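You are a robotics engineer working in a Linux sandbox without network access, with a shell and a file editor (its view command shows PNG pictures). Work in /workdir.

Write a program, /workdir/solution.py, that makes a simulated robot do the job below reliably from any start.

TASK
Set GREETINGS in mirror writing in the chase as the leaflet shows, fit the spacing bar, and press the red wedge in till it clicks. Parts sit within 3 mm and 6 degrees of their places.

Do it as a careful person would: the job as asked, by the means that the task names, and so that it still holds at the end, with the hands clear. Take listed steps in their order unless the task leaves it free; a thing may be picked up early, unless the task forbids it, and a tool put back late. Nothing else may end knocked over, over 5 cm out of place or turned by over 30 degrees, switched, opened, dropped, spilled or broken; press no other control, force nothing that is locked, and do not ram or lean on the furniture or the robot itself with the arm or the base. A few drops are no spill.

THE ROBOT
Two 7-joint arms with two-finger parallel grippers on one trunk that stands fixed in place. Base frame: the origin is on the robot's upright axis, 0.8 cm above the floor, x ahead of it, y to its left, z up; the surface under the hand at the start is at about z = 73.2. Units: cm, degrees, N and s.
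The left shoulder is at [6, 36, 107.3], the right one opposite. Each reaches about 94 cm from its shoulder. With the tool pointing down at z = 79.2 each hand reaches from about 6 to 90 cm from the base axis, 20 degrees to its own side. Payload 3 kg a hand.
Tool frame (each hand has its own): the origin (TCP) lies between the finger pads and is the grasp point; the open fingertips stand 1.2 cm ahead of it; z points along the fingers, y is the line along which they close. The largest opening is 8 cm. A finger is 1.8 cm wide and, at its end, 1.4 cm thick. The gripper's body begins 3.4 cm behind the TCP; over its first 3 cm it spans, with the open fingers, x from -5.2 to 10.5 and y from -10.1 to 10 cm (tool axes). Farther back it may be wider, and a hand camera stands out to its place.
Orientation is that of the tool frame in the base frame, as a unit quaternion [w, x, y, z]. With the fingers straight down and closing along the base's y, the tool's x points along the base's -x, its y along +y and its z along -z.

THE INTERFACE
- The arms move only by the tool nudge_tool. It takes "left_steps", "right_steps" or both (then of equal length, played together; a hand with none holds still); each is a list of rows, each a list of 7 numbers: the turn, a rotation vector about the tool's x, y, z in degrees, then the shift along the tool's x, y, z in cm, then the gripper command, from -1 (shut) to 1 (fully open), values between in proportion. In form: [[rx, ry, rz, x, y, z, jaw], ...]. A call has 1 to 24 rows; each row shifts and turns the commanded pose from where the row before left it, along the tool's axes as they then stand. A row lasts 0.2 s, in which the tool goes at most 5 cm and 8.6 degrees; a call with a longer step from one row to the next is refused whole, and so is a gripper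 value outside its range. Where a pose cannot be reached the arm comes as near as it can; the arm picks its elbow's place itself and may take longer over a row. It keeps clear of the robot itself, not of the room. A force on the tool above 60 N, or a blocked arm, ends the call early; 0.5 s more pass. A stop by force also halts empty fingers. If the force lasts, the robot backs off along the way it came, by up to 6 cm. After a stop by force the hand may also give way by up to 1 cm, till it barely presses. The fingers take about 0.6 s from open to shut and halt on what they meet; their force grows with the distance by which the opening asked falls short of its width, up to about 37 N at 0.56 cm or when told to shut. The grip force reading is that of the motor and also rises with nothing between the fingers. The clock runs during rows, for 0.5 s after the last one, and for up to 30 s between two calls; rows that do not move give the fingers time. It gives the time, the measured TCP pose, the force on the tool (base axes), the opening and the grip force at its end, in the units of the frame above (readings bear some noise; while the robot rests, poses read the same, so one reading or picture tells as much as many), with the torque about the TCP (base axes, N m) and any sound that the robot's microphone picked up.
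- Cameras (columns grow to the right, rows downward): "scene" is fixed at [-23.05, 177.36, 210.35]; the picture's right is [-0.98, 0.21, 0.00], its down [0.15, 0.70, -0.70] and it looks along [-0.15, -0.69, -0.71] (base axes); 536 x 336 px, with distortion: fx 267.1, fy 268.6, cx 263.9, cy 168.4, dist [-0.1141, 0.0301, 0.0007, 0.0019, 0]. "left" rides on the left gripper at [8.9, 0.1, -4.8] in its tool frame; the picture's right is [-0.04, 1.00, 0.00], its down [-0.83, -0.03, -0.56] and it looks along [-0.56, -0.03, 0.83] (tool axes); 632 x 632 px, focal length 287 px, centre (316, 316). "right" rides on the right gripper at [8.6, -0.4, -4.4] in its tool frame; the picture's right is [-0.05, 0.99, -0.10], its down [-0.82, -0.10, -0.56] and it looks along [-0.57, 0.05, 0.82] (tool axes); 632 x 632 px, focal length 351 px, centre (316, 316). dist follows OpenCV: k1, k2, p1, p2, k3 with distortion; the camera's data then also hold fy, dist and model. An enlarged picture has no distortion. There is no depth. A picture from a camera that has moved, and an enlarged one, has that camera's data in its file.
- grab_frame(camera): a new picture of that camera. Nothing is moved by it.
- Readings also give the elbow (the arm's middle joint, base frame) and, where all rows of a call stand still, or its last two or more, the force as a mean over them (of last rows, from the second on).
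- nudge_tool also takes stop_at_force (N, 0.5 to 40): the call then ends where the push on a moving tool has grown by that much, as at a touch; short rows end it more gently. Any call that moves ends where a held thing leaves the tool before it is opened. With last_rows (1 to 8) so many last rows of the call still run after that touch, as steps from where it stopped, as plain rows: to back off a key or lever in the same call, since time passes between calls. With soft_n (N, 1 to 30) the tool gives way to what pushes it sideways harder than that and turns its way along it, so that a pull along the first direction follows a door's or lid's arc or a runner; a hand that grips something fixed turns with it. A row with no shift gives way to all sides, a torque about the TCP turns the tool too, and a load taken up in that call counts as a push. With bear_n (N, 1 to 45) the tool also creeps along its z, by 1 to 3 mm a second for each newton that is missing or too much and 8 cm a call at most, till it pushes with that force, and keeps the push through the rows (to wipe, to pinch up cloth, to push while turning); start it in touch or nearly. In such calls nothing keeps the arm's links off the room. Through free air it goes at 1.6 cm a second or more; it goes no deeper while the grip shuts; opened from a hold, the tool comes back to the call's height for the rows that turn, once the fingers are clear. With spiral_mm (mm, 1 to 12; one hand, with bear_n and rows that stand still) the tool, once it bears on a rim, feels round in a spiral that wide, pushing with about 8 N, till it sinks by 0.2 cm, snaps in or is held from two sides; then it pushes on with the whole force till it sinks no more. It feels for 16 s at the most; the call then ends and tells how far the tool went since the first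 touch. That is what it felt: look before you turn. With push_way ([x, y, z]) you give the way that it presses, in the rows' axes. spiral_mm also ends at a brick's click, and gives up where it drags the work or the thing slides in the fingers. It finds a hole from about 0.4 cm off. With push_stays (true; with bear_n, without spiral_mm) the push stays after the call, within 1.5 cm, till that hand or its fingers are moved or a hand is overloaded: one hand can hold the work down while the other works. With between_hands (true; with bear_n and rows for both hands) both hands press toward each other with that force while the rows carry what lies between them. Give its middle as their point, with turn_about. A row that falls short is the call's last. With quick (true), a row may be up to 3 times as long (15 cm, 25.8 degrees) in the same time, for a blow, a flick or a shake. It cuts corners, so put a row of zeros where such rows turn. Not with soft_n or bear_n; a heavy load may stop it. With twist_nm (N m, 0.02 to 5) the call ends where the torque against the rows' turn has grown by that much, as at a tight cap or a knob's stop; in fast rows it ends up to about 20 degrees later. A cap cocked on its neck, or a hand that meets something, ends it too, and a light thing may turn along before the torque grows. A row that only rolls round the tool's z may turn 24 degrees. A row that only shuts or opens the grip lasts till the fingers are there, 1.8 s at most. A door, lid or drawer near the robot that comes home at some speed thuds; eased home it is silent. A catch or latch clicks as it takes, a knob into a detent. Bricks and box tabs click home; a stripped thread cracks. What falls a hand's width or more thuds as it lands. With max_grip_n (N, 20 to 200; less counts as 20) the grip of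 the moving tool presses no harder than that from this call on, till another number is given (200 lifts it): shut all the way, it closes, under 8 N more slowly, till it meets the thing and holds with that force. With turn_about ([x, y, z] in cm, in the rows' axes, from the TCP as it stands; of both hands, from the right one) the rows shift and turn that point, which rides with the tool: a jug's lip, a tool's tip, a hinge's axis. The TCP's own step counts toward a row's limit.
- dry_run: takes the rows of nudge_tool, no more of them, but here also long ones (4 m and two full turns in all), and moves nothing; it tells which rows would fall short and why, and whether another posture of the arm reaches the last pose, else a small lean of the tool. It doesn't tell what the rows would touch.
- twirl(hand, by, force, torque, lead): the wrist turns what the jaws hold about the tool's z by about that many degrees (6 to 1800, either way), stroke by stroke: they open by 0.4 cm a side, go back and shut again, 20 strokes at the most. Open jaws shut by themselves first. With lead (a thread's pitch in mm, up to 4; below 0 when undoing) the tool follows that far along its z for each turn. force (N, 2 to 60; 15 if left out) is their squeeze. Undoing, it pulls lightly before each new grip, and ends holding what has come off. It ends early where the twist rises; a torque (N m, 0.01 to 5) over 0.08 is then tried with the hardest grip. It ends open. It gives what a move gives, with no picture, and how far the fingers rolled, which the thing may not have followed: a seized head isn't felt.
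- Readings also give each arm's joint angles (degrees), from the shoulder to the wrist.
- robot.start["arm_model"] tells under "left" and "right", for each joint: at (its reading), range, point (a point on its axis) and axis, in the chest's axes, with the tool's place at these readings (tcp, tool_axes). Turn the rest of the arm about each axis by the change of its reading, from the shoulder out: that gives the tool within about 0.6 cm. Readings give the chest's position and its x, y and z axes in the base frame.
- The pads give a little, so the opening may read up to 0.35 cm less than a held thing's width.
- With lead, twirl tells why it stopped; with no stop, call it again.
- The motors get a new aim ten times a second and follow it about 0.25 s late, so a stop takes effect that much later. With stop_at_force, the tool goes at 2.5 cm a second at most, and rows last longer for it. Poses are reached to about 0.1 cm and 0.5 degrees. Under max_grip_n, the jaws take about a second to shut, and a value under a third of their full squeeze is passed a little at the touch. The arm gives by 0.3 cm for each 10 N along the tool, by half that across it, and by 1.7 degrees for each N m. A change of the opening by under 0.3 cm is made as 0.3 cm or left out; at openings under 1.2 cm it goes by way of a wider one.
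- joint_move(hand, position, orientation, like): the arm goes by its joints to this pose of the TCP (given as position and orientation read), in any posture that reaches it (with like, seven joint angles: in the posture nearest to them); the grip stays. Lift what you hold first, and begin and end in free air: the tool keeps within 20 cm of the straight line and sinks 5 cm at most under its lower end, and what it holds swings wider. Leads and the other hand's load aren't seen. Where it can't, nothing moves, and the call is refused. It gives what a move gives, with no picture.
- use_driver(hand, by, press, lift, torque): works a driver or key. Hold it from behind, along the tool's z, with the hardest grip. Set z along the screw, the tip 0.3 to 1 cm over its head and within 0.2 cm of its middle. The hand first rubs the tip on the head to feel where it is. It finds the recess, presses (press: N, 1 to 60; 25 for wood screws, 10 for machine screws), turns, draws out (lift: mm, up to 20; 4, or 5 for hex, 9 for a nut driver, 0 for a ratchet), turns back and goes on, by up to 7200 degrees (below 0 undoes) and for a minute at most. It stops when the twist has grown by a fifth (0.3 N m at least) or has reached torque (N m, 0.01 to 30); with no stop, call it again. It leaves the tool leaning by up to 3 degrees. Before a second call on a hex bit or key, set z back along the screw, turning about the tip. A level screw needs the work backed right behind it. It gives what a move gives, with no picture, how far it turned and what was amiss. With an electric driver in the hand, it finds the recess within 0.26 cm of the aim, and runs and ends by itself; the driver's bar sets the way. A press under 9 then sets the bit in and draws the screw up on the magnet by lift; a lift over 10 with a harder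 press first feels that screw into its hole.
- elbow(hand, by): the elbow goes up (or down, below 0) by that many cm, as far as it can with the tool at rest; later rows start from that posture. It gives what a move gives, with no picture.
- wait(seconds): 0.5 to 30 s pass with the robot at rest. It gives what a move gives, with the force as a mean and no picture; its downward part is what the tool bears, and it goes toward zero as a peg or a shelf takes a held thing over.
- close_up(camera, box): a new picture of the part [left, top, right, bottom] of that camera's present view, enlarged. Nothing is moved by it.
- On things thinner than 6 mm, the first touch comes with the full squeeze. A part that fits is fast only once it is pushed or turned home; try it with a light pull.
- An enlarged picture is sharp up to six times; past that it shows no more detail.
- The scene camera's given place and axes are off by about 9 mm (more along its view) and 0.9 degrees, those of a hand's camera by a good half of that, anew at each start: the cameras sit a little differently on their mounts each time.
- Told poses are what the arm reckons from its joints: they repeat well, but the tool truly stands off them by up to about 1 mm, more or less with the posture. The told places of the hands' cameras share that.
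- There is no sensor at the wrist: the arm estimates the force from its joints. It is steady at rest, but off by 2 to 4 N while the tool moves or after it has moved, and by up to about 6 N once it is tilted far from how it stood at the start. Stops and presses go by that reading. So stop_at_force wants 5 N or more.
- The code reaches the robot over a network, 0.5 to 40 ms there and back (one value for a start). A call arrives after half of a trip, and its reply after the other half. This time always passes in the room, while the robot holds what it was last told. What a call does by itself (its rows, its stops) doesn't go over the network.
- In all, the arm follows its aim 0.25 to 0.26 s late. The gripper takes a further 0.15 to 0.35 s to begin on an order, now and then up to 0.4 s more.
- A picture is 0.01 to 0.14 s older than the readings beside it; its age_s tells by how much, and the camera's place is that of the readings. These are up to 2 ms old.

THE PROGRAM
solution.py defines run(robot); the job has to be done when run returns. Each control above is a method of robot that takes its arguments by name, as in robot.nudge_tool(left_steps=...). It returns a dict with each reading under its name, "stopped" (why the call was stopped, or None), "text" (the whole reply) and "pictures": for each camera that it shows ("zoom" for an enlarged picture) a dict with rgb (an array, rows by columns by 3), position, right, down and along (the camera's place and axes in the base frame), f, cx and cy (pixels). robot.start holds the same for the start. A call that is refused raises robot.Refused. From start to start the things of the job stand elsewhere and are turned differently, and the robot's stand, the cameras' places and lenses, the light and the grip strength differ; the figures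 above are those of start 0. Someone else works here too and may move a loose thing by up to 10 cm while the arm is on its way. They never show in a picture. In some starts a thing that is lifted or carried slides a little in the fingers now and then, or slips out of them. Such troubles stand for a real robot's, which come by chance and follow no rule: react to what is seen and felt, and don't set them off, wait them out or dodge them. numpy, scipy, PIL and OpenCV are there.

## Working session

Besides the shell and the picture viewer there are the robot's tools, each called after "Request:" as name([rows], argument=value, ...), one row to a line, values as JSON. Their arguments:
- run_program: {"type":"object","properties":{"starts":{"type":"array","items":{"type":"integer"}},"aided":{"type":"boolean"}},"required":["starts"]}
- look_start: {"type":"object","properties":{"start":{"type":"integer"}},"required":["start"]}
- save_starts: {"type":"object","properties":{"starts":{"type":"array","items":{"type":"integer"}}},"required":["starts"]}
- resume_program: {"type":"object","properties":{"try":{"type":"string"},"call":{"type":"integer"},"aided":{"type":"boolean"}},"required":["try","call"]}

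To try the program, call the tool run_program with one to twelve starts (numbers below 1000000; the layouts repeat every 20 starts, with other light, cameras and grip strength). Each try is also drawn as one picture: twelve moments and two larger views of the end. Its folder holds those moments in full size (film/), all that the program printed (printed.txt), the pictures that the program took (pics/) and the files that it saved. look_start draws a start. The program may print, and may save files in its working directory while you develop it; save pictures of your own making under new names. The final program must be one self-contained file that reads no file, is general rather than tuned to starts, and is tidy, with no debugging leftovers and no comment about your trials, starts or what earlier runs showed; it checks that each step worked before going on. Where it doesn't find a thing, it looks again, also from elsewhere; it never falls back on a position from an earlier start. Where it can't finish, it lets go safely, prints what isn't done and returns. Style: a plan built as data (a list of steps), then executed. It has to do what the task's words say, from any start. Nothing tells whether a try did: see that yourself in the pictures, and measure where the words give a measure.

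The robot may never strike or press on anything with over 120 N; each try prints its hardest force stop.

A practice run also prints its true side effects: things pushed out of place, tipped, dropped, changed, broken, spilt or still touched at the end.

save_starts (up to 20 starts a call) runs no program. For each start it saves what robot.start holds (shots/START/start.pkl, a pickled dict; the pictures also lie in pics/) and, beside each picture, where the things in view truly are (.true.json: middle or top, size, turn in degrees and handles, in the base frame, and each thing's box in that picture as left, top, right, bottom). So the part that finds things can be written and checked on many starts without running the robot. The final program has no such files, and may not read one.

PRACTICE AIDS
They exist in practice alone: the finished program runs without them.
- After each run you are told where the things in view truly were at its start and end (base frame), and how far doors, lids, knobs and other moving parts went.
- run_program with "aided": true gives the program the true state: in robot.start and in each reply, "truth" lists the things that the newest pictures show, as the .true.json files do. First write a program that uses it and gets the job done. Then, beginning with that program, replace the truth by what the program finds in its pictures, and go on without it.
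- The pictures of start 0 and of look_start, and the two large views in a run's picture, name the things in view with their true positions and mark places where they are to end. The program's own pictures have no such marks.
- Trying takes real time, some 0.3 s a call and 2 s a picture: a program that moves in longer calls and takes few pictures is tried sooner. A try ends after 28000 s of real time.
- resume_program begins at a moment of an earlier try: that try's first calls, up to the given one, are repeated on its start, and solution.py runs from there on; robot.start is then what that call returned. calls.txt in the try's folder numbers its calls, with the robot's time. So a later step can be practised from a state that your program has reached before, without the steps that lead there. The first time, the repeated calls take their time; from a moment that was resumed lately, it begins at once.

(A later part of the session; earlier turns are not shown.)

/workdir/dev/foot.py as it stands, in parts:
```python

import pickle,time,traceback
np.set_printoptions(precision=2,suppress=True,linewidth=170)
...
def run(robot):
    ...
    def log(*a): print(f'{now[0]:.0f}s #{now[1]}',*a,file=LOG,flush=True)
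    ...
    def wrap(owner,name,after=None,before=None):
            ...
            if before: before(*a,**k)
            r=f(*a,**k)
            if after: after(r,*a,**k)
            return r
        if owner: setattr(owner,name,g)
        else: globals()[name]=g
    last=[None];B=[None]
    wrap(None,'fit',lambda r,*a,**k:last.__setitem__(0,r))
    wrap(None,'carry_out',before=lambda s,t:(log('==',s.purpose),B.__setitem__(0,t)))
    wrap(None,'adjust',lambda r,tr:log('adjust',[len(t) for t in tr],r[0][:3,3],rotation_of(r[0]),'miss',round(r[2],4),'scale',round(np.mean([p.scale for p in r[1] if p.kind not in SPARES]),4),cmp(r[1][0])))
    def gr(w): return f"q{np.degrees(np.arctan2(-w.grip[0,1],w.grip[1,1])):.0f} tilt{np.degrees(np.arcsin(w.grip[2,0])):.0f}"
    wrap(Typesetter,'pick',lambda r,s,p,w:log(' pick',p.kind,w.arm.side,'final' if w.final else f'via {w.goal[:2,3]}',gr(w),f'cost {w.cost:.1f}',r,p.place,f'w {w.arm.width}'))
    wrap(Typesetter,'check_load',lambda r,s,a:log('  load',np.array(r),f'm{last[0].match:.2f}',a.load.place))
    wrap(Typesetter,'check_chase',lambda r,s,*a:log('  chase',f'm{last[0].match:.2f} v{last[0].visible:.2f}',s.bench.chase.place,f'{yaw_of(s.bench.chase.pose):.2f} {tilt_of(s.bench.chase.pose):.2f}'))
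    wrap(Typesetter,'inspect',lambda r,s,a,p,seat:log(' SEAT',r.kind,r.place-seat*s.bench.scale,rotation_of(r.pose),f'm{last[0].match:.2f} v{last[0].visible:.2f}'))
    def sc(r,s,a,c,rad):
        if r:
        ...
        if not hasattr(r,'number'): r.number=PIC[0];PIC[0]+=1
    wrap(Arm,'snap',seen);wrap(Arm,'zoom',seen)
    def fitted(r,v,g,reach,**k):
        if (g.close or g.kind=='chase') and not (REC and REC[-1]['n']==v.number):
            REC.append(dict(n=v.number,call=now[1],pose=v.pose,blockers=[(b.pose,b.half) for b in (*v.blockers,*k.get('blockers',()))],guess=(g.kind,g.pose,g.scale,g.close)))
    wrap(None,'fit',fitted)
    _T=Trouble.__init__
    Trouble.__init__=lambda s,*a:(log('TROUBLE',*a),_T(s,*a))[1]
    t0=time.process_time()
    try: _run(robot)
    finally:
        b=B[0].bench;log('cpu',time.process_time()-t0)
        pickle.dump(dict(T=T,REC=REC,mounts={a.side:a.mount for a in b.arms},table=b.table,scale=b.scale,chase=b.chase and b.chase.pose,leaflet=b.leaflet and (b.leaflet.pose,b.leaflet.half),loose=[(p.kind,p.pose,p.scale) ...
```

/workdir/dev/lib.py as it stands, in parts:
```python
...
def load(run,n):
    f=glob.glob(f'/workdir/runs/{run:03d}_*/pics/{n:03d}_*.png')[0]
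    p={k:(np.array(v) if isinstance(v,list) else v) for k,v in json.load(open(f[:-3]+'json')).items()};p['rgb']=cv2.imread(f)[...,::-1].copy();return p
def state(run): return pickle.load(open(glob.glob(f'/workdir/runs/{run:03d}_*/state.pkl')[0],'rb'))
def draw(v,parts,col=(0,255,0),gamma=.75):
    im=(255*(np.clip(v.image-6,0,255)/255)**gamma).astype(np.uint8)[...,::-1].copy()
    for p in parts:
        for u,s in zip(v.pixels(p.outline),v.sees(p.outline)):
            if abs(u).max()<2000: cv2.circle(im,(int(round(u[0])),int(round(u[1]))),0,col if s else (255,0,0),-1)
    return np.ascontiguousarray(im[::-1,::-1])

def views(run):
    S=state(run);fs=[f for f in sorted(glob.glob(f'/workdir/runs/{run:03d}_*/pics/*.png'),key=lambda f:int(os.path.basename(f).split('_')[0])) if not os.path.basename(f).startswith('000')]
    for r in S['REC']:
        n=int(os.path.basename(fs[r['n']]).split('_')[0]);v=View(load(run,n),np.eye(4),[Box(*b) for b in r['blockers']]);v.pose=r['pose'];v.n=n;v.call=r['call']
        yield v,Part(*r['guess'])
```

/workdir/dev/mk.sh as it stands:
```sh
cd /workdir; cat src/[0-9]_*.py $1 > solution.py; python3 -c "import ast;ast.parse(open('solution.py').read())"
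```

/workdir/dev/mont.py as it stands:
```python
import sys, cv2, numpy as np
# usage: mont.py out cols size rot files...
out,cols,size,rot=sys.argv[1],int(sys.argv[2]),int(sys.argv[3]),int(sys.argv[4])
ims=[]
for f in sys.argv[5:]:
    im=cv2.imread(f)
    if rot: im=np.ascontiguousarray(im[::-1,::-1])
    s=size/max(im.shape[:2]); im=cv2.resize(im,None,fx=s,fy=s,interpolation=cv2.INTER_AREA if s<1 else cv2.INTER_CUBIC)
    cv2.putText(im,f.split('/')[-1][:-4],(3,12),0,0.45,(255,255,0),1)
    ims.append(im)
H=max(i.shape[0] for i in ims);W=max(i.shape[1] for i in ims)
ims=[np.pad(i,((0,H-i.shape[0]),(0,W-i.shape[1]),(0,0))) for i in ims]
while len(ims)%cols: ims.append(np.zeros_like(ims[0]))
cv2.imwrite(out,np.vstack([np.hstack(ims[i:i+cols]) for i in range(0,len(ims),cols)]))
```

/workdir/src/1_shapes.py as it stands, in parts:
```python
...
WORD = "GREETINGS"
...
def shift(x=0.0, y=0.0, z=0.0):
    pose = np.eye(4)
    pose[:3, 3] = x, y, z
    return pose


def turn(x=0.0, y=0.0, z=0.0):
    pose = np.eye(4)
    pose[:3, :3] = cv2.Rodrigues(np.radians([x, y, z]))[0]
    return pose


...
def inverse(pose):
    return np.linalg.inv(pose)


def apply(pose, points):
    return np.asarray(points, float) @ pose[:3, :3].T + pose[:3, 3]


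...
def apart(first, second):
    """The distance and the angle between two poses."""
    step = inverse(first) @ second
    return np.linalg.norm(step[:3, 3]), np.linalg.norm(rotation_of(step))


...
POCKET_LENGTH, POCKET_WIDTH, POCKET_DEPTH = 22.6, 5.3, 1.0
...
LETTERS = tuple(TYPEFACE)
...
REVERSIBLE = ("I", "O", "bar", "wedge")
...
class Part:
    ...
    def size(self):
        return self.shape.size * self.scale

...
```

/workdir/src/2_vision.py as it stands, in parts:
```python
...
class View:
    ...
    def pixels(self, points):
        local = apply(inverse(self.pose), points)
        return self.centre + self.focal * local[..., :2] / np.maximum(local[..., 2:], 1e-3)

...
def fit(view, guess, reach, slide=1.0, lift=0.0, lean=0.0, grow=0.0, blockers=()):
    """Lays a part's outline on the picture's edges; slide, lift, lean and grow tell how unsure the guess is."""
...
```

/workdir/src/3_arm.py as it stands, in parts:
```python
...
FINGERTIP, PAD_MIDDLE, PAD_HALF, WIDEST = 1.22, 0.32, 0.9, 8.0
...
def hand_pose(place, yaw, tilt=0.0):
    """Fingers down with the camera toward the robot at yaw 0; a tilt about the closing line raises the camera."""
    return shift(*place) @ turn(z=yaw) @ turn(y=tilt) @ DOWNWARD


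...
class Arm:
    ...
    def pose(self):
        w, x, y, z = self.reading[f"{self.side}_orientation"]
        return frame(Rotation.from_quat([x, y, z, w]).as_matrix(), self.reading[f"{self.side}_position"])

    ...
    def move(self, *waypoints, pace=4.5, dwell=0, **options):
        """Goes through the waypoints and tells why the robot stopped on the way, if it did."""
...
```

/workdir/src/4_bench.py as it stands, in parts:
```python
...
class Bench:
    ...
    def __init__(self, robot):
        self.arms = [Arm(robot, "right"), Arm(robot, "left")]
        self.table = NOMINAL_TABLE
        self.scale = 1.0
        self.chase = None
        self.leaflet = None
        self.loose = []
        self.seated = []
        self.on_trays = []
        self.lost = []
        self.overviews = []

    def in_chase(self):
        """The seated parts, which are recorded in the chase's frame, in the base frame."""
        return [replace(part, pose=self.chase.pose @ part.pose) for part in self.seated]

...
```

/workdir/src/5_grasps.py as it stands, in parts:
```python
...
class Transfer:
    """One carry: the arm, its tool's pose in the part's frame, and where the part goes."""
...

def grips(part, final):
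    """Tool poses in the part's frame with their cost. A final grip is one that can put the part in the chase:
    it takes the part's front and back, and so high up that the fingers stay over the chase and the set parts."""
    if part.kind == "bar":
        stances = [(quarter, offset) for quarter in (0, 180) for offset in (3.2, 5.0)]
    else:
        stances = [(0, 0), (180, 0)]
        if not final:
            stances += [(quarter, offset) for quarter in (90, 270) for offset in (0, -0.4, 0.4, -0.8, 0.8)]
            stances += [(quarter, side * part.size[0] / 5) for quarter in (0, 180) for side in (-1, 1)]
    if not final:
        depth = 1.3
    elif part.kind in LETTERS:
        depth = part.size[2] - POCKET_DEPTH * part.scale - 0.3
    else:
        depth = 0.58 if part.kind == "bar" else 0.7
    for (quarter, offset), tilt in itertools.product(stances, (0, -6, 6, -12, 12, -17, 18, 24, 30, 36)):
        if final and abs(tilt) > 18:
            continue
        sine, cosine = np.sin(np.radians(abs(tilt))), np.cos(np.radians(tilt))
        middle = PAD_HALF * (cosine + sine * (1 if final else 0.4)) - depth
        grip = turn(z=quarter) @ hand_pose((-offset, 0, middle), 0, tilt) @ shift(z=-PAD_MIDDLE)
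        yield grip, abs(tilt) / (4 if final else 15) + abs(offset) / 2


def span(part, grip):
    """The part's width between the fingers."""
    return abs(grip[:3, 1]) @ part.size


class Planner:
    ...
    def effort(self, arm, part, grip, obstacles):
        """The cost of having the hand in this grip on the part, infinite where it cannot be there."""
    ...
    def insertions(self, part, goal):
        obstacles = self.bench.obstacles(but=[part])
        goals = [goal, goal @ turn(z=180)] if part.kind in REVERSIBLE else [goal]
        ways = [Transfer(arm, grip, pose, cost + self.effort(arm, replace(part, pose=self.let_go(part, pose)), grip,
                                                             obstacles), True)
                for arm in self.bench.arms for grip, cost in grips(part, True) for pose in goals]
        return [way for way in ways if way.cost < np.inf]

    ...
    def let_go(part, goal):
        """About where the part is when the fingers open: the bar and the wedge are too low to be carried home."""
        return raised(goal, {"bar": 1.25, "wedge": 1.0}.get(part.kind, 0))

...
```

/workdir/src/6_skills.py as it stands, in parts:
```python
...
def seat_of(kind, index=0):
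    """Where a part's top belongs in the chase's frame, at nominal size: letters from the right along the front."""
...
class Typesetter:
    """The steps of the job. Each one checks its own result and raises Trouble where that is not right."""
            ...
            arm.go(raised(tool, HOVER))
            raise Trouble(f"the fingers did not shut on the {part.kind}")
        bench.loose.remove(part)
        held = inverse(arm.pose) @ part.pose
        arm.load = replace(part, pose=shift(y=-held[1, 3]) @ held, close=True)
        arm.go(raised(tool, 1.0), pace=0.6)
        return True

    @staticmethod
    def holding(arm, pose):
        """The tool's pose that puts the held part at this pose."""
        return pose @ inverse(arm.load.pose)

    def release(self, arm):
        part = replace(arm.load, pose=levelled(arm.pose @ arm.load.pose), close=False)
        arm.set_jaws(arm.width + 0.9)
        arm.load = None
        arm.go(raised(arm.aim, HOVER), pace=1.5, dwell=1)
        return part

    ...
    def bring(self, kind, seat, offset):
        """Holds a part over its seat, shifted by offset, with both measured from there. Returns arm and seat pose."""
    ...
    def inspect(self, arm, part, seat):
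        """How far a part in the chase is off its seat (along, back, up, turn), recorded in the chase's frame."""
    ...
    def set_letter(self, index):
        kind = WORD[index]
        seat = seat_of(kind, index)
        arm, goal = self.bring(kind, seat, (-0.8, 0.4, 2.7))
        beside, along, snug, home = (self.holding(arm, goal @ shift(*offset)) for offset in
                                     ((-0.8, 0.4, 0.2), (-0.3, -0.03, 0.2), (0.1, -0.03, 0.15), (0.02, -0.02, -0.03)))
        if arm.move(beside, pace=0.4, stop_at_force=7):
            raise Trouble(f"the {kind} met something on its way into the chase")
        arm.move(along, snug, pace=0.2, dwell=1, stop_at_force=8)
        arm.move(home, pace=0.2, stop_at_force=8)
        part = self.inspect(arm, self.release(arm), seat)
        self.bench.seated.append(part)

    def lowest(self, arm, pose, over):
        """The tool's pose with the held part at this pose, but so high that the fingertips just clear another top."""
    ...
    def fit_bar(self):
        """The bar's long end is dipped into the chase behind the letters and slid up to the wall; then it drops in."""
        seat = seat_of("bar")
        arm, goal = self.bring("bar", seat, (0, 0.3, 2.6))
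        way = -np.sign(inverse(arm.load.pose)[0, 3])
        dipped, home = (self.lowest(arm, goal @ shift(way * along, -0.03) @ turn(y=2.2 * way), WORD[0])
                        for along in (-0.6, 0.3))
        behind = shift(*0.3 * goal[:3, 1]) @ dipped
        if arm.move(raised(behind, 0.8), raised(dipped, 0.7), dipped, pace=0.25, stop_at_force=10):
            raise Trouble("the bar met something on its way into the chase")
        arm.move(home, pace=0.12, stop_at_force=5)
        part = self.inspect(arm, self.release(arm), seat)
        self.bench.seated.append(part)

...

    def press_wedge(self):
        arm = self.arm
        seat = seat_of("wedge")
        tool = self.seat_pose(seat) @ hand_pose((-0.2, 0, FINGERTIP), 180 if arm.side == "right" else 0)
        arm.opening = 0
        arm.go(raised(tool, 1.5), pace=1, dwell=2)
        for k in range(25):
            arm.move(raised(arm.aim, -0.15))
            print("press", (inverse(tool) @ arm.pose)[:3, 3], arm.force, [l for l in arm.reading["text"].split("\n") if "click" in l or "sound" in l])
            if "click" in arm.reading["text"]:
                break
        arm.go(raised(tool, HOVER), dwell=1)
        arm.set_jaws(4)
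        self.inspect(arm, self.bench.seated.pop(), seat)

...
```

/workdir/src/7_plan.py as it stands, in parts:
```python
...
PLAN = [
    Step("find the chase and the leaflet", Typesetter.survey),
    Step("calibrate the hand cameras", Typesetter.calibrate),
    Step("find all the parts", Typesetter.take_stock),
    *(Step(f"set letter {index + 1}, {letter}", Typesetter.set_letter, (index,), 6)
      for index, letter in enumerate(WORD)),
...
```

View /workdir/runs/012_start0/film.png

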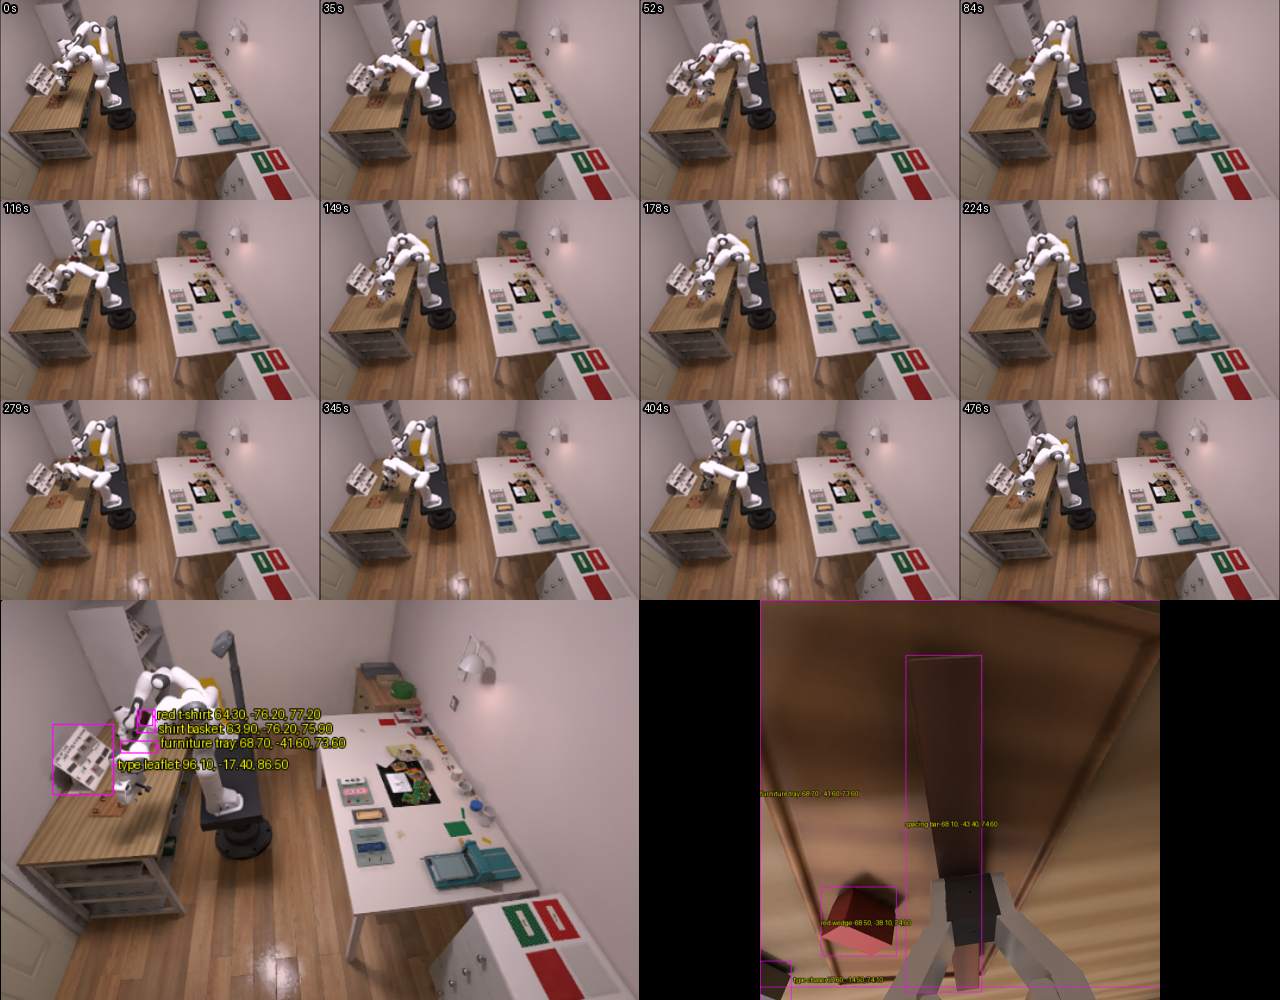

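```bash
cd /workdir && tail -14 runs/012_start0/calls.txt
```

```text
337 454.7 s close_up
338 459.2 s nudge_tool
339 460.4 s nudge_tool
340 461.3 s nudge_tool
341 461.4 s dry_run
342 466.5 s nudge_tool
343 466.5 s grab_frame
344 469.9 s nudge_tool
345 470.6 s nudge_tool
346 471.3 s nudge_tool
347 472.1 s nudge_tool
348 473.4 s nudge_tool
349 475.2 s nudge_tool
350 476.3 s nudge_tool
```

```bash
cd /workdir && cat > solution.py <<'E'
def run(robot):
    def n(z,j,k=1,tag='',**o):
        r=robot.nudge_tool(right_steps=[[0,0,0,0,0,z/k,j]]*k,**o)
        print(tag,r['right_position'],r['right_gripper_width'],r['right_finger_force'],r['right_ft_force'],r['right_torque'],(r['stopped'] or '')[:70])
        return r
    n(0,-.25,1,'start')
    robot.close_up(camera='right',box=[200,350,460,610])
    n(0,-1,5,'shut')
    robot.close_up(camera='right',box=[200,350,460,610])
    n(0,-1,8,'wait')
    for i in range(4): n(-.3,-1,2,'up')
    robot.close_up(camera='right',box=[200,350,460,610])
E
```

```text
(no output)
```

Request:
resume_program(try="012_start0", call=348)

```text
start 0: the program ran to its end; ended at 482 s after 10 calls; force stops 0; side effects: type bar is still touched; picture: runs/013_start0/film.png
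truly, at the start (base frame, cm): type chase middle [67.6, -14.5, 74.1], turned -91.0 degrees; letter g block middle [72.4, 20.9, 74.8], turned 16.0 degrees; letter r block middle [66.1, 11.3, 74.8], turned 167.0 degrees; letter e block middle [70.4, 10.6, 74.8], turned -125.0 degrees; letter e block middle [67.9, 27.9, 74.8], turned 16.0 degrees; letter t block middle [67.2, 15.9, 74.8], turned 69.0 degrees; letter i block middle [78.9, 8.0, 74.8], turned 20.0 degrees; letter n block middle [75.3, 24.8, 74.8], turned 144.0 degrees; letter g block middle [80.5, 20.8, 74.8], turned 114.0 degrees; letter s block middle [72.5, 15.0, 74.8], turned -13.0 degrees; spacing bar middle [68.1, -43.7, 74.6], turned -12.0 degrees; red wedge middle [68.5, -38.1, 74.6], turned 109.0 degrees; letter o block middle [66.8, 22.6, 74.9], turned -102.0 degrees; type tray middle [73.1, 18.6, 73.6], turned -102.0 degrees; letter a block middle [79.5, 14.6, 74.8], turned 81.0 degrees; furniture tray middle [68.7, -41.6, 73.6], turned -115.0 degrees
truly, at the end (base frame, cm): type chase middle [67.6, -14.5, 74.1], turned -91.0 degrees; letter g block middle [66.5, -24.0, 75.1], turned -91.0 degrees; letter r block middle [66.6, -21.5, 75.1], turned -91.0 degrees; letter e block middle [66.7, -19.3, 75.1], turned -91.0 degrees; letter e block middle [66.7, -17.3, 75.1], turned -91.0 degrees; letter t block middle [66.7, -15.2, 75.1], turned -91.0 degrees; letter i block middle [66.8, -13.5, 75.1], turned 89.0 degrees; letter n block middle [66.8, -11.5, 75.1], turned -91.0 degrees; letter g block middle [67.0, -8.9, 75.1], turned -91.0 degrees; letter s block middle [66.9, -6.4, 75.1], turned -91.0 degrees; spacing bar middle [68.1, -43.6, 75.4], turned -13.0 degrees; red wedge middle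 [68.5, -38.1, 74.6], turned 109.0 degrees; furniture tray middle [68.7, -41.6, 73.6], turned -115.0 degrees; red t-shirt middle [64.3, -76.2, 77.2], its own corners (two of the hem, then the upper outer ends) [[63.3, -72.8, 73.8], [61.7, -75.0, 73.8], [65.3, -83.9, 73.8], [58.7, -65.7, 73.8]], the middle of its top edge [67.9, -71.4, 73.8], 20% lying open; shirt basket middle [63.9, -76.2, 75.9], turned -96.0 degrees; type leaflet middle [96.1, -17.4, 86.5], turned -96.0 degrees
start [71.25, -44.27, 76.23] 3.08 0.1 [1.6, -0.6, 1.7] [0.13, 0.14, 0.09] 
shut [71.25, -44.28, 76.23] 1.6 37.2 [0.7, -0.7, 3.2] [0.12, 0.24, 0.1] 
wait [71.25, -44.28, 76.23] 1.6 37.0 [1.4, -0.8, 1.6] [0.08, 0.09, 0.07] 
up [71.24, -44.28, 76.54] 1.68 1.0 [0.4, -0.1, 0.4] [0.09, 0.12, 0.17] 
up [71.23, -44.3, 76.77] 1.6 37.2 [1.6, -0.3, -0.3] [0.25, 0.17, 0.22] 
up [71.23, -44.3, 77.09] 1.6 36.6 [0.2, 0.4, -0.9] [0.07, -0.04, 0.12] 
up [71.25, -44.31, 77.41] 1.6 37.4 [0.1, 0.8, -1.0] [0.11, -0.08, 0.11]
```

```bash
cd /workdir && P=runs/013_start0/pics; python3 dev/mont.py out/a.png 3 450 1 $(ls $P/*zoom.png | tail -3)
```

```text
(no output)
```

View /workdir/out/a.png

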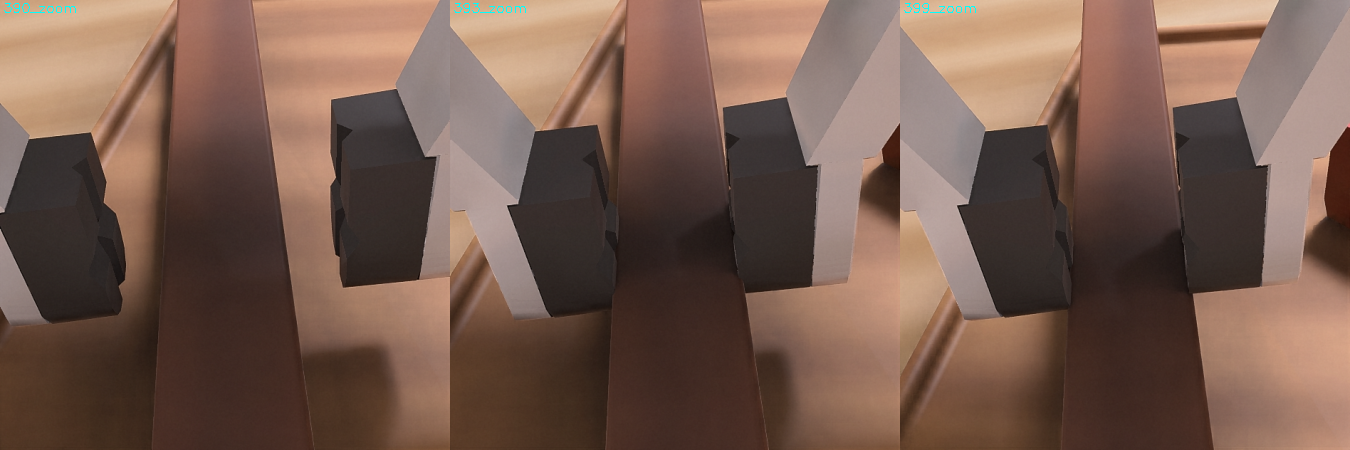

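```bash
cd /workdir && python3 - <<'E'
s=open('src/5_grasps.py').read()
a=s.index('def grips('); b=s.index('def span(')
s=s[:a]+'''def grips(part, final):
    """Tool poses in the part's frame with their cost. A final grip is one that can put the part in the chase:
    it takes the part's front and back, high up and away from the neighbour, so that the fingers stay clear."""
    if part.kind == "bar":
        stances = [(quarter, offset) for quarter in (0, 180) for offset in (0, 2.5, 5.0)]
    elif final:
        overhang = np.clip(PAD_HALF + 0.2 - part.size[0] / 2, 0, 0.35)
        stances = [(0, overhang), (180, -overhang)]
    else:
        stances = [(quarter, offset) for quarter in (90, 270) for offset in (0, -0.4, 0.4, -0.8, 0.8)]
        stances += [(quarter, side * part.size[0] / 5) for quarter in (0, 180) for side in (0, -1, 1)]
    if not final:
        depth = 1.3
    elif part.kind in LETTERS:
        depth = part.size[2] - POCKET_DEPTH * part.scale - 0.3
    else:
        depth = 0.75
    for (quarter, offset), tilt in itertools.product(stances, (0, -6, 6, -12, 12, -17, 18, 24, 30, 36)):
        if final and abs(tilt) > 18:
            continue
        sine, cosine = np.sin(np.radians(abs(tilt))), np.cos(np.radians(tilt))
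        middle = PAD_HALF * (cosine + sine * (1 if final else 0.4)) - depth
        grip = turn(z=quarter) @ hand_pose((-offset, 0, middle), 0, tilt) @ shift(z=-PAD_MIDDLE)
        yield grip, abs(tilt) / (4 if final else 15) + abs(offset) / 2


'''+s[b:]
a=s.index('        goals = [goal, goal @'); b=s.index('    @staticmethod\n    def let_go')
s=s[:a]+'''        released = replace(part, pose=self.let_go(part, goal))
        ways = [Transfer(arm, grip, goal, cost + self.effort(arm, released, grip, obstacles), True)
                for arm in self.bench.arms for grip, cost in grips(part, True)]
        if part.kind in REVERSIBLE:
            ways += [replace(way, grip=turn(z=180) @ way.grip, goal=goal @ turn(z=180)) for way in ways]
        return [way for way in ways if way.cost < np.inf]

'''+s[b:]
s=s.replace('{"bar": 1.25, "wedge": 1.0}','{"bar": 1.45, "wedge": 1.1}')
open('src/5_grasps.py','w').write(s)

s=open('src/4_bench.py').read()
s=s.replace("self.seated = []","self.seated = {}").replace("for part in self.seated]","for part in self.seated.values()]")
open('src/4_bench.py','w').write(s)

s=open('src/6_skills.py').read()
s=s.replace('''        part = self.inspect(arm, self.release(arm), seat)
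        self.bench.seated.append(part)

    def lowest''','''        self.bench.seated[index] = self.inspect(arm, self.release(arm), seat)

    def lowest''')
s=s.replace('''        way = -np.sign(inverse(arm.load.pose)[0, 3])
        dipped, home = (self.lowest(arm, goal @ shift(way * along, -0.03) @ turn(y=2.2 * way), WORD[0])''','''        way = np.sign(arm.load.pose[0, 0])
        dipped, home = (self.lowest(arm, goal @ shift(way * along, -0.03) @ turn(y=3.5 * way), WORD[0])''')
s=s.replace("The bar's long end is dipped","The bar's near end is dipped")
a=s.index("        part = self.inspect(arm, self.release(arm), seat)\n        self.bench.seated.append(part)\n\n    def insert_wedge"); b=s.index('    def press_wedge')
s=s[:a]+'''        self.bench.seated["bar"] = self.inspect(arm, self.release(arm), seat)

    def insert_wedge(self):
        seat = seat_of("wedge")
        arm, goal = self.bring("wedge", seat, (-0.3, 0, 2.6))
        low = self.lowest(arm, goal, "bar")
        arm.move(self.holding(arm, goal @ shift(-0.2, -0.1, 1.4)), self.holding(arm, goal @ shift(z=1.2)), low,
                 pace=0.25, dwell=1, stop_at_force=8)
        self.arm = arm
        self.bench.seated["wedge"] = self.inspect(arm, self.release(arm), seat)

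'''+s[b:]
s=s.replace("self.bench.seated.pop(), seat","self.bench.in_chase()[-1], seat").replace("(-0.2, 0, FINGERTIP)","(-0.35, 0, FINGERTIP)")
open('src/6_skills.py','w').write(s)

s=open('dev/foot.py').read()
s=s.replace("import pickle,time,traceback","import pickle,time,traceback,io,base64,zlib\nRESUME=None")
s=s.replace("    wrap(None,'carry_out',before=lambda s,t:(log('==',s.purpose),B.__setitem__(0,t)))","""    SNAP={}
    class P(pickle.Pickler):
        def persistent_id(s,o):
            if o is robot: return 'robot'
            if isinstance(o,type) and globals().get(o.__name__) is o and o is not Rotation: return o.__name__
            if isinstance(o,np.ndarray) and o.size>1e5: return o.shape
    class U(pickle.Unpickler):
        def persistent_load(s,i): return robot if i=='robot' else np.ones(i,np.float32) if isinstance(i,tuple) else _C[i]
    _C={k:v for k,v in globals().items() if isinstance(v,type)}
    def begin(s,t):
        log('==',s.purpose);B[0]=t
        f=io.BytesIO();P(f).dump(t);SNAP[now[1]]=(PLAN.index(s),base64.b64encode(zlib.compress(f.getvalue())).decode())
    wrap(None,'carry_out',before=begin)""")
s=s.replace("    t0=time.process_time()","""    if RESUME:
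        t=U(io.BytesIO(zlib.decompress(base64.b64decode(RESUME[1])))).load()
        Typesetter.__init__=lambda s,r:s.__dict__.update(t.__dict__)
        del PLAN[:RESUME[0]]
    t0=time.process_time()""").replace("dict(T=T,","dict(T=T,SNAP=SNAP,").replace("for p in b.seated]","for p in b.seated.values()]")
open('dev/foot.py','w').write(s)
open('dev/resume.py','w').write('''import sys,pickle,glob,os
os.system('sh /workdir/dev/mk.sh dev/foot.py')
S=pickle.load(open(glob.glob(f'/workdir/runs/{int(sys.argv[1]):03d}_*/state.pkl')[0],'rb'))
open('/workdir/solution.py','a').write(f"RESUME={S['SNAP'][int(sys.argv[2])]!r}\\n"+(open(sys.argv[3]).read() if sys.argv[3:] else ''))
''')
E
sh dev/mk.sh dev/foot.py
```

```text
(no output)
```

Request:
run_program(starts=[2,11], aided=true)

```text
start 2: the program ran to its end; ended at 578 s after 452 calls; force stops 0; side effects: none; picture: runs/014_start2/film.png
truly, at the start (base frame, cm): type chase middle [66.9, -17.9, 74.5], turned -112.0 degrees; letter g block middle [64.0, 5.0, 75.1], turned 148.0 degrees; letter r block middle [81.5, 11.3, 75.1], turned 87.0 degrees; letter e block middle [76.1, 15.0, 75.1], turned -159.0 degrees; letter e block middle [71.0, 21.3, 75.1], turned -60.0 degrees; letter t block middle [70.8, 4.2, 75.1], turned -54.0 degrees; letter i block middle [78.9, -1.0, 75.1], turned -119.0 degrees; letter n block middle [79.8, 19.4, 75.1], turned 142.0 degrees; letter g block middle [69.6, 10.5, 75.1], turned -19.0 degrees; letter s block middle [75.6, 7.3, 75.1], turned 15.0 degrees; spacing bar middle [64.6, -49.0, 75.0], turned 155.0 degrees; red wedge middle [65.1, -44.7, 75.0], turned 170.0 degrees; letter o block middle [70.6, 16.0, 75.2], turned -114.0 degrees; type tray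 middle [75.6, 10.5, 74.0], turned -114.0 degrees; furniture tray middle [65.7, -47.2, 74.0], turned -116.0 degrees; letter a block middle [80.7, 5.0, 75.2], turned 69.0 degrees
truly, at the end (base frame, cm): type chase middle [66.9, -17.9, 74.5], turned -112.0 degrees; letter g block middle [68.2, -12.3, 75.5], turned -112.0 degrees; letter r block middle [63.4, -24.0, 75.5], turned -112.0 degrees; letter e block middle [64.2, -22.0, 75.5], turned -112.0 degrees; letter e block middle [65.0, -20.1, 75.5], turned -112.0 degrees; letter t block middle [65.8, -18.2, 75.5], turned -112.0 degrees; letter i block middle [66.4, -16.6, 75.5], turned -112.0 degrees; letter n block middle [67.2, -14.8, 75.5], turned -112.0 degrees; letter g block middle [62.4, -26.3, 75.5], turned -112.0 degrees; letter s block middle [69.1, -10.2, 75.5], turned -112.0 degrees; spacing bar middle [68.4, -18.5, 75.3], turned 68.0 degrees; red wedge middle [69.9, -8.3, 75.4], turned -112.0 degrees; furniture tray middle [65.7, -47.2, 74.0], turned -116.0 degrees; red t-shirt middle [56.8, -79.7, 77.5], its own corners (two of the hem, then the upper outer ends) [[56.3, -76.1, 74.1], [54.4, -78.0, 74.1], [56.7, -87.4, 74.1], [52.8, -68.4, 74.1]], the middle of its top edge [61.1, -75.4, 74.1], 20% lying open; shirt basket middle [56.4, -79.6, 75.9], turned -104.0 degrees; letter o block middle [70.6, 16.0, 75.2], turned -114.0 degrees
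press [ 0.05 -0.04 -1.29] [-0.2 -1.   1.9] []
press [ 0.03 -0.05 -1.19] [-0.1 -0.5  1.8] []
press [ 0.04 -0.04 -0.94] [0.6 0.1 1.9] []
press [ 0.03 -0.03 -0.83] [0.6 0.7 1.7] []
press [ 0.02 -0.04 -0.73] [0.5 0.5 1.9] []
press [ 0.02 -0.03 -0.59] [ 0.6 -0.2  2.2] []
press [ 0.01 -0.03 -0.43] [ 0.4 -0.6  1.9] []
press [-0.   -0.03 -0.22] [-0.1 -1.3  2.2] []
press [-0.01 -0.05 -0.19] [ 0.3 -1.6  3.1] []
press [-0.02 -0.05 -0.18] [-0.6 -1.9  6. ] []
press [-0.04 -0.09 -0.16] [ 1.1 -1.3  8.7] []
press [-0.03 -0.08 -0.15] [ 0.8 -1.2 10.3] []
press [-0.03 -0.09 -0.08] [-2.1 -3.6 12.9] []
press [-0.03 -0.1  -0.08] [-2.4 -3.6 14.7] []
press [-0.05 -0.12 -0.07] [-2.7 -2.5 17.9] []
press [-0.05 -0.13 -0.07] [-3.4 -3.1 19.3] []
press [-0.03 -0.14 -0.07] [-5.4 -3.8 23.7] []
press [-0.03 -0.15 -0.07] [-6.4 -4.4 25.2] []
press [-0.05 -0.18 -0.07] [-8.2 -4.9 29.7] []
press [-0.09 -0.18 -0.06] [-6.3 -5.4 30.3] []
press [-0.09 -0.2  -0.06] [-8.  -6.4 34.2] []
press [-0.1  -0.22 -0.06] [-9.2 -6.6 36.4] []
press [-0.14 -0.22 -0.06] [-11.   -7.2  40.6] []
press [-0.17 -0.25 -0.06] [-10.9  -7.2  41.9] []
press [-0.17 -0.26 -0.06] [-10.   -8.1  43.4] []
Done.

start 11: the program ran to its end; ended at 218 s after 86 calls; force stops 0; side effects: none; picture: runs/014_start11/film.png
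truly, at the start (base frame, cm): type chase middle [63.6, -5.5, 75.5], turned -75.0 degrees; letter g block middle [56.3, 22.5, 76.1], turned 153.0 degrees; letter r block middle [64.1, 27.5, 76.1], turned 99.0 degrees; letter e block middle [64.5, 17.7, 76.1], turned 36.0 degrees; letter e block middle [55.0, 35.7, 76.1], turned 162.0 degrees; letter t block middle [70.8, 31.1, 76.1], turned 105.0 degrees; letter i block middle [71.0, 20.8, 76.1], turned 100.0 degrees; letter n block middle [58.1, 17.1, 76.1], turned -9.0 degrees; letter g block middle [60.2, 38.4, 76.1], turned 73.0 degrees; letter s block middle [61.7, 32.1, 76.1], turned 130.0 degrees; spacing bar middle [71.2, -33.7, 76.0], turned -142.0 degrees; red wedge middle [64.4, -31.2, 76.0], turned 133.0 degrees; letter o block middle [55.4, 30.3, 76.1], turned -81.0 degrees; type tray middle [63.3, 28.3, 75.0], turned -81.0 degrees; letter l block middle [69.1, 38.7, 76.2], turned -83.0 degrees; letter a block middle [71.1, 26.4, 76.2], turned 102.0 degrees
truly, at the end (base frame, cm): type chase middle [63.6, -5.5, 75.5], turned -75.0 degrees; letter g block middle [56.3, 22.5, 76.1], turned 153.0 degrees; letter r block middle [64.1, 27.5, 76.1], turned 99.0 degrees; letter e block middle [64.5, 17.7, 76.1], turned 36.0 degrees; letter e block middle [55.0, 35.7, 76.1], turned 162.0 degrees; letter t block middle [70.8, 31.1, 76.1], turned 105.0 degrees; letter i block middle [71.0, 20.8, 76.1], turned 100.0 degrees; letter n block middle [58.1, 17.1, 76.1], turned -9.0 degrees; letter g block middle [60.2, 38.4, 76.1], turned 73.0 degrees; letter s block middle [61.7, 32.1, 76.1], turned 130.0 degrees; spacing bar middle [71.2, -33.7, 76.0], turned -142.0 degrees; red wedge middle [64.4, -31.2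, 76.0], turned 133.0 degrees; letter o block middle [55.4, 30.3, 76.1], turned -81.0 degrees; letter l block middle [69.1, 38.7, 76.2], turned -83.0 degrees; type tray middle [63.3, 28.3, 75.0], turned -81.0 degrees; letter a block middle [71.1, 26.4, 76.2], turned 102.0 degrees
While trying to find all the parts: not found: bar.
Not done: find all the parts; set letter 1, G; set letter 2, R; set letter 3, E; set letter 4, E; set letter 5, T; set letter 6, I; set letter 7, N; set letter 8, G; set letter 9, S; fit the spacing bar; put the red wedge in its gap; press the wedge in till it clicks; take the hands clear.
```

```bash
cd /workdir; grep "SEAT\|TROUB\|text" runs/014_start2/log.txt | cut -c1-130; sed -n '/fit the spacing/,$p' runs/014_start2/log.txt | cut -c1-150; P=runs/014_start2/pics; python3 dev/mont.py out/a.png 4 380 1 $(ls $P/*.png | tail -9 | sed 3d)
```

```text
149s #87  SEAT G [-0. -0.  0.] [ 0.    0.   -0.04] m0.95 v0.76
209s #132  SEAT R [0.03 0.03 0.  ] [-0.   -0.    0.14] m0.97 v0.73
270s #183  SEAT E [0.01 0.   0.  ] [ 0.   -0.   -0.02] m0.96 v0.72
327s #228  SEAT E [0.03 0.02 0.  ] [-0.   -0.    0.05] m0.95 v0.72
354s #254  SEAT T [ 0.05 -0.01 -0.  ] [-0.   -0.    0.14] m0.95 v0.68
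381s #280  SEAT I [ 0.06 -0.    0.  ] [-0.  -0.   0.1] m0.99 v0.58
417s #311  SEAT N [ 0.07 -0.    0.  ] [-0.    0.    0.29] m0.98 v0.75
452s #340  SEAT G [0.04 0.   0.  ] [ 0.    0.   -0.03] m0.95 v0.72
484s #367  SEAT S [0.11 0.01 0.  ] [ 0.   -0.    0.11] m0.93 v0.72
523s #395  SEAT bar [ 0.12  0.11 -0.  ] [-0.   -0.    0.02] m0.70 v0.93
550s #419  SEAT wedge [-0.15 -0.04  0.  ] [ 0.   -0.    0.37] m0.75 v0.74
561s #433   text: heard: snap
572s #449  SEAT wedge [-0.04  0.01  0.  ] [-0.    0.   -0.03] m0.92 v0.74
484s #367 == fit the spacing bar
496s #373   scan 13 wb bar truth err [ 0.04  0.   -0.05] -0.4 tilt 0
506s #380  pick bar right final q-0 tilt-0 cost 1.7 True [ 64.64 -49.    75.9 ] w 1.63
509s #382   chase m0.99 v0.51 [ 66.91 -17.89  75.33] -112.26 0.08
509s #383   load [0.33 2.33] m0.56 [-2.33 -0.03  0.79]
512s #385   load [0.28 0.3 ] m0.58 [-2.6   0.01  0.83]
520s #391   STOPPED stopped in row 8 (right hand): the force on the tool changed by as muc [1.5, -0.9, -0.6] [1.5, 0.6, -1.0]
523s #394   chase m0.99 v0.63 [ 66.91 -17.89  75.3 ] -112.29 0.06
523s #395  SEAT bar [ 0.12  0.11 -0.  ] [-0.   -0.    0.02] m0.70 v0.93
523s #395 == put the red wedge in its gap
528s #398   scan 7 w wedge truth err [ 0.01 -0.04  0.02] 0.3 tilt 0
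536s #405  pick wedge right final q180 tilt-0 cost 0.6 True [ 65.11 -44.74  76.02] w 2.94
540s #407   chase m0.86 v0.42 [ 66.92 -17.88  75.32] -112.23 0.06
540s #408   load [0.48 1.81] m1.00 [ 0.01 -0.09  0.75]
541s #410   load [0.04 0.15] m1.00 [-0.   -0.07  0.78]
550s #418   chase m0.95 v0.52 [ 66.93 -17.89  75.31] -112.24 0.04
550s #419  SEAT wedge [-0.15 -0.04  0.  ] [ 0.   -0.    0.37] m0.75 v0.74
550s #419 == press the wedge in till it clicks
561s #433   text: heard: snap
572s #448   chase m0.96 v0.50 [ 66.92 -17.87  75.3 ] -112.22 0.06
572s #449  SEAT wedge [-0.04  0.01  0.  ] [-0.    0.   -0.03] m0.92 v0.74
572s #449 == take the hands clear
578s #452 cpu 68.389719592
```

View /workdir/out/a.png

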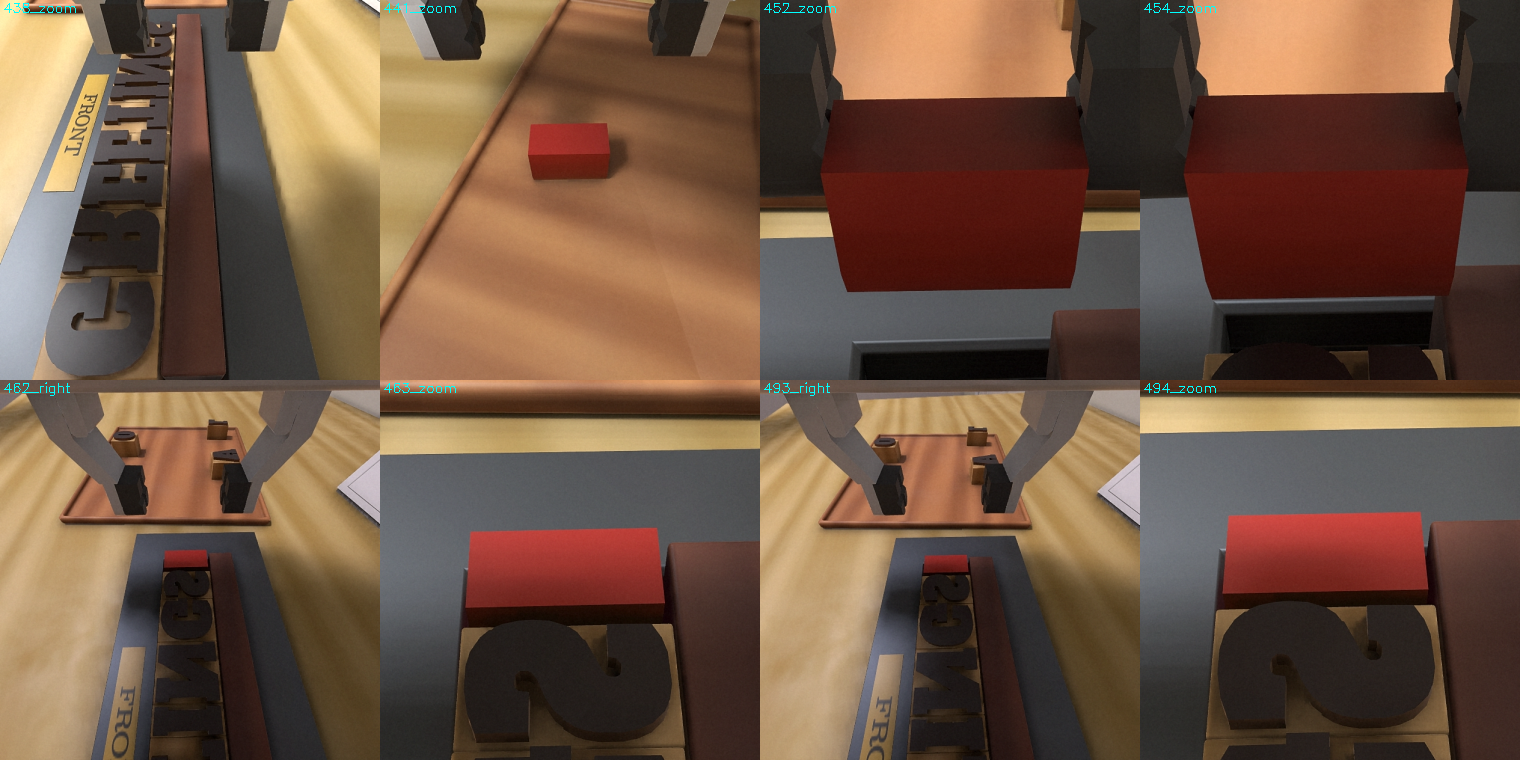

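```bash
cd /workdir && grep "scan" runs/014_start11/log.txt | cut -c1-60 | head -8; cat > /tmp/t5.py <<'E'
exec(open('dev/lib.py').read())
from scipy.optimize import least_squares
S=state('14_start2')
V=[(v,g) for v,g in views('14_start2') if g.kind in('bar','wedge')]
print(S['scale'],[(v.n,g.kind) for v,g in V])
v,g=[x for x in V if x[0].n==452][0]
uv=np.array([(822,170),(1088,170),(833,100),(1076,97),(841,272),(1074,270),(847,291),(1070,288)],float)-[760,0]
uv=631-((uv+.5)*632/380-.5)
s=S['scale']; loc=apply(inverse(g.pose),v.eye); sx=np.sign(loc[0])
def pts(q,sy): 
    return np.array([(sx*x,sy*y,z) for x,z,yy in ((.8,0,1.6),(-.8,0,1.6),(.8,q[6],1.6),(q[7],-2.1,q[8])) for y in (yy,-yy)])*s
for sy in (1,-1):
    r=least_squares(lambda q:(v.pixels(apply(g.pose@shift(*q[:3])@turn(*q[3:6]),pts(q,sy)))-uv).ravel(),[0,0,0,0,0,0,-1.8,.6,1.6]);print(r.x,r.cost)
ims=[]
for v,g in V:
    if g.kind=='bar':
        f=fit(v,g,.2,slide=.5,lift=.5,lean=10);print(v.n,f.match,f.in_view,apart(f.part.pose,g.pose))
        ims.append(draw(v,[f.part]))
cv2.imwrite('out/a.png',np.hstack(ims[1:]))
E
sed -i 's/{run:03d}_\*/{R(run)}/g' dev/lib.py; cat >> dev/lib.py <<'E'
def R(run): return f'{run:03d}_*' if isinstance(run,int) else run.split('_')[0].zfill(3)+'_'+run.split('_')[1]
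E
sed -i "s/zip(v.pixels(p.outline),v.sees(p.outline))/zip(v.pixels(p.outline),v.sees(p.outline,[p.box.grown(-.01)]))/; s/if abs(u).max()<2000:/if s:/" dev/lib.py; sed -i "s/{int(sys.argv\[1\]):03d}_\*/{sys.argv[1]}/" dev/resume.py; python3 /tmp/t5.py
```

```text
13s #7   scan 17 RGNAEGETSOLI R truth err [-0.33 -0.28 -0.82
71s #33   scan 17 GGNRAETOESLI R truth err [-0.03 -0.04  0.0
80s #36   scan 17 w wedge truth err [ 0.07 -0.02  0.03] 0.0 
88s #39   scan 17 NGEI E truth err [-0.08 -0.06  0.06] 0.2 t
96s #42   scan 17 w wedge truth err [ 0.07 -0.01  0.03] -0.4
106s #45   scan 17 ARESLTI A truth err [-0.04 -0.   -0.12] -
115s #48   scan 17 w wedge truth err [ 0.01 -0.01  0.03] -0.
120s #50   scan 17 w wedge truth err [ 0.02 -0.01  0.03] -0.
0.9545821559849512 [(425, 'bar'), (428, 'bar'), (438, 'bar'), (452, 'wedge'), (454, 'wedge'), (463, 'wedge'), (494, 'wedge')]
[-10898847.698   -183422.175  -6898053.752        -0.598       -27.222         0.711  -2379725.498   9343720.152   -639684.253] 134385.456361123
[-0.041  0.034 -0.041 -0.456 -0.318 -0.066 -1.592  0.624  1.606] 10.488131874975709
425 0.8187625325994079 216 (np.float64(0.3375663976925798), np.float64(2.5711186654874947))
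428 0.7771562938351015 219 (np.float64(0.06528994095270811), np.float64(2.0946401339137783))
438 0.22989271428532315 138 (np.float64(0.0513273483173614), np.float64(1.995841092827293))
```

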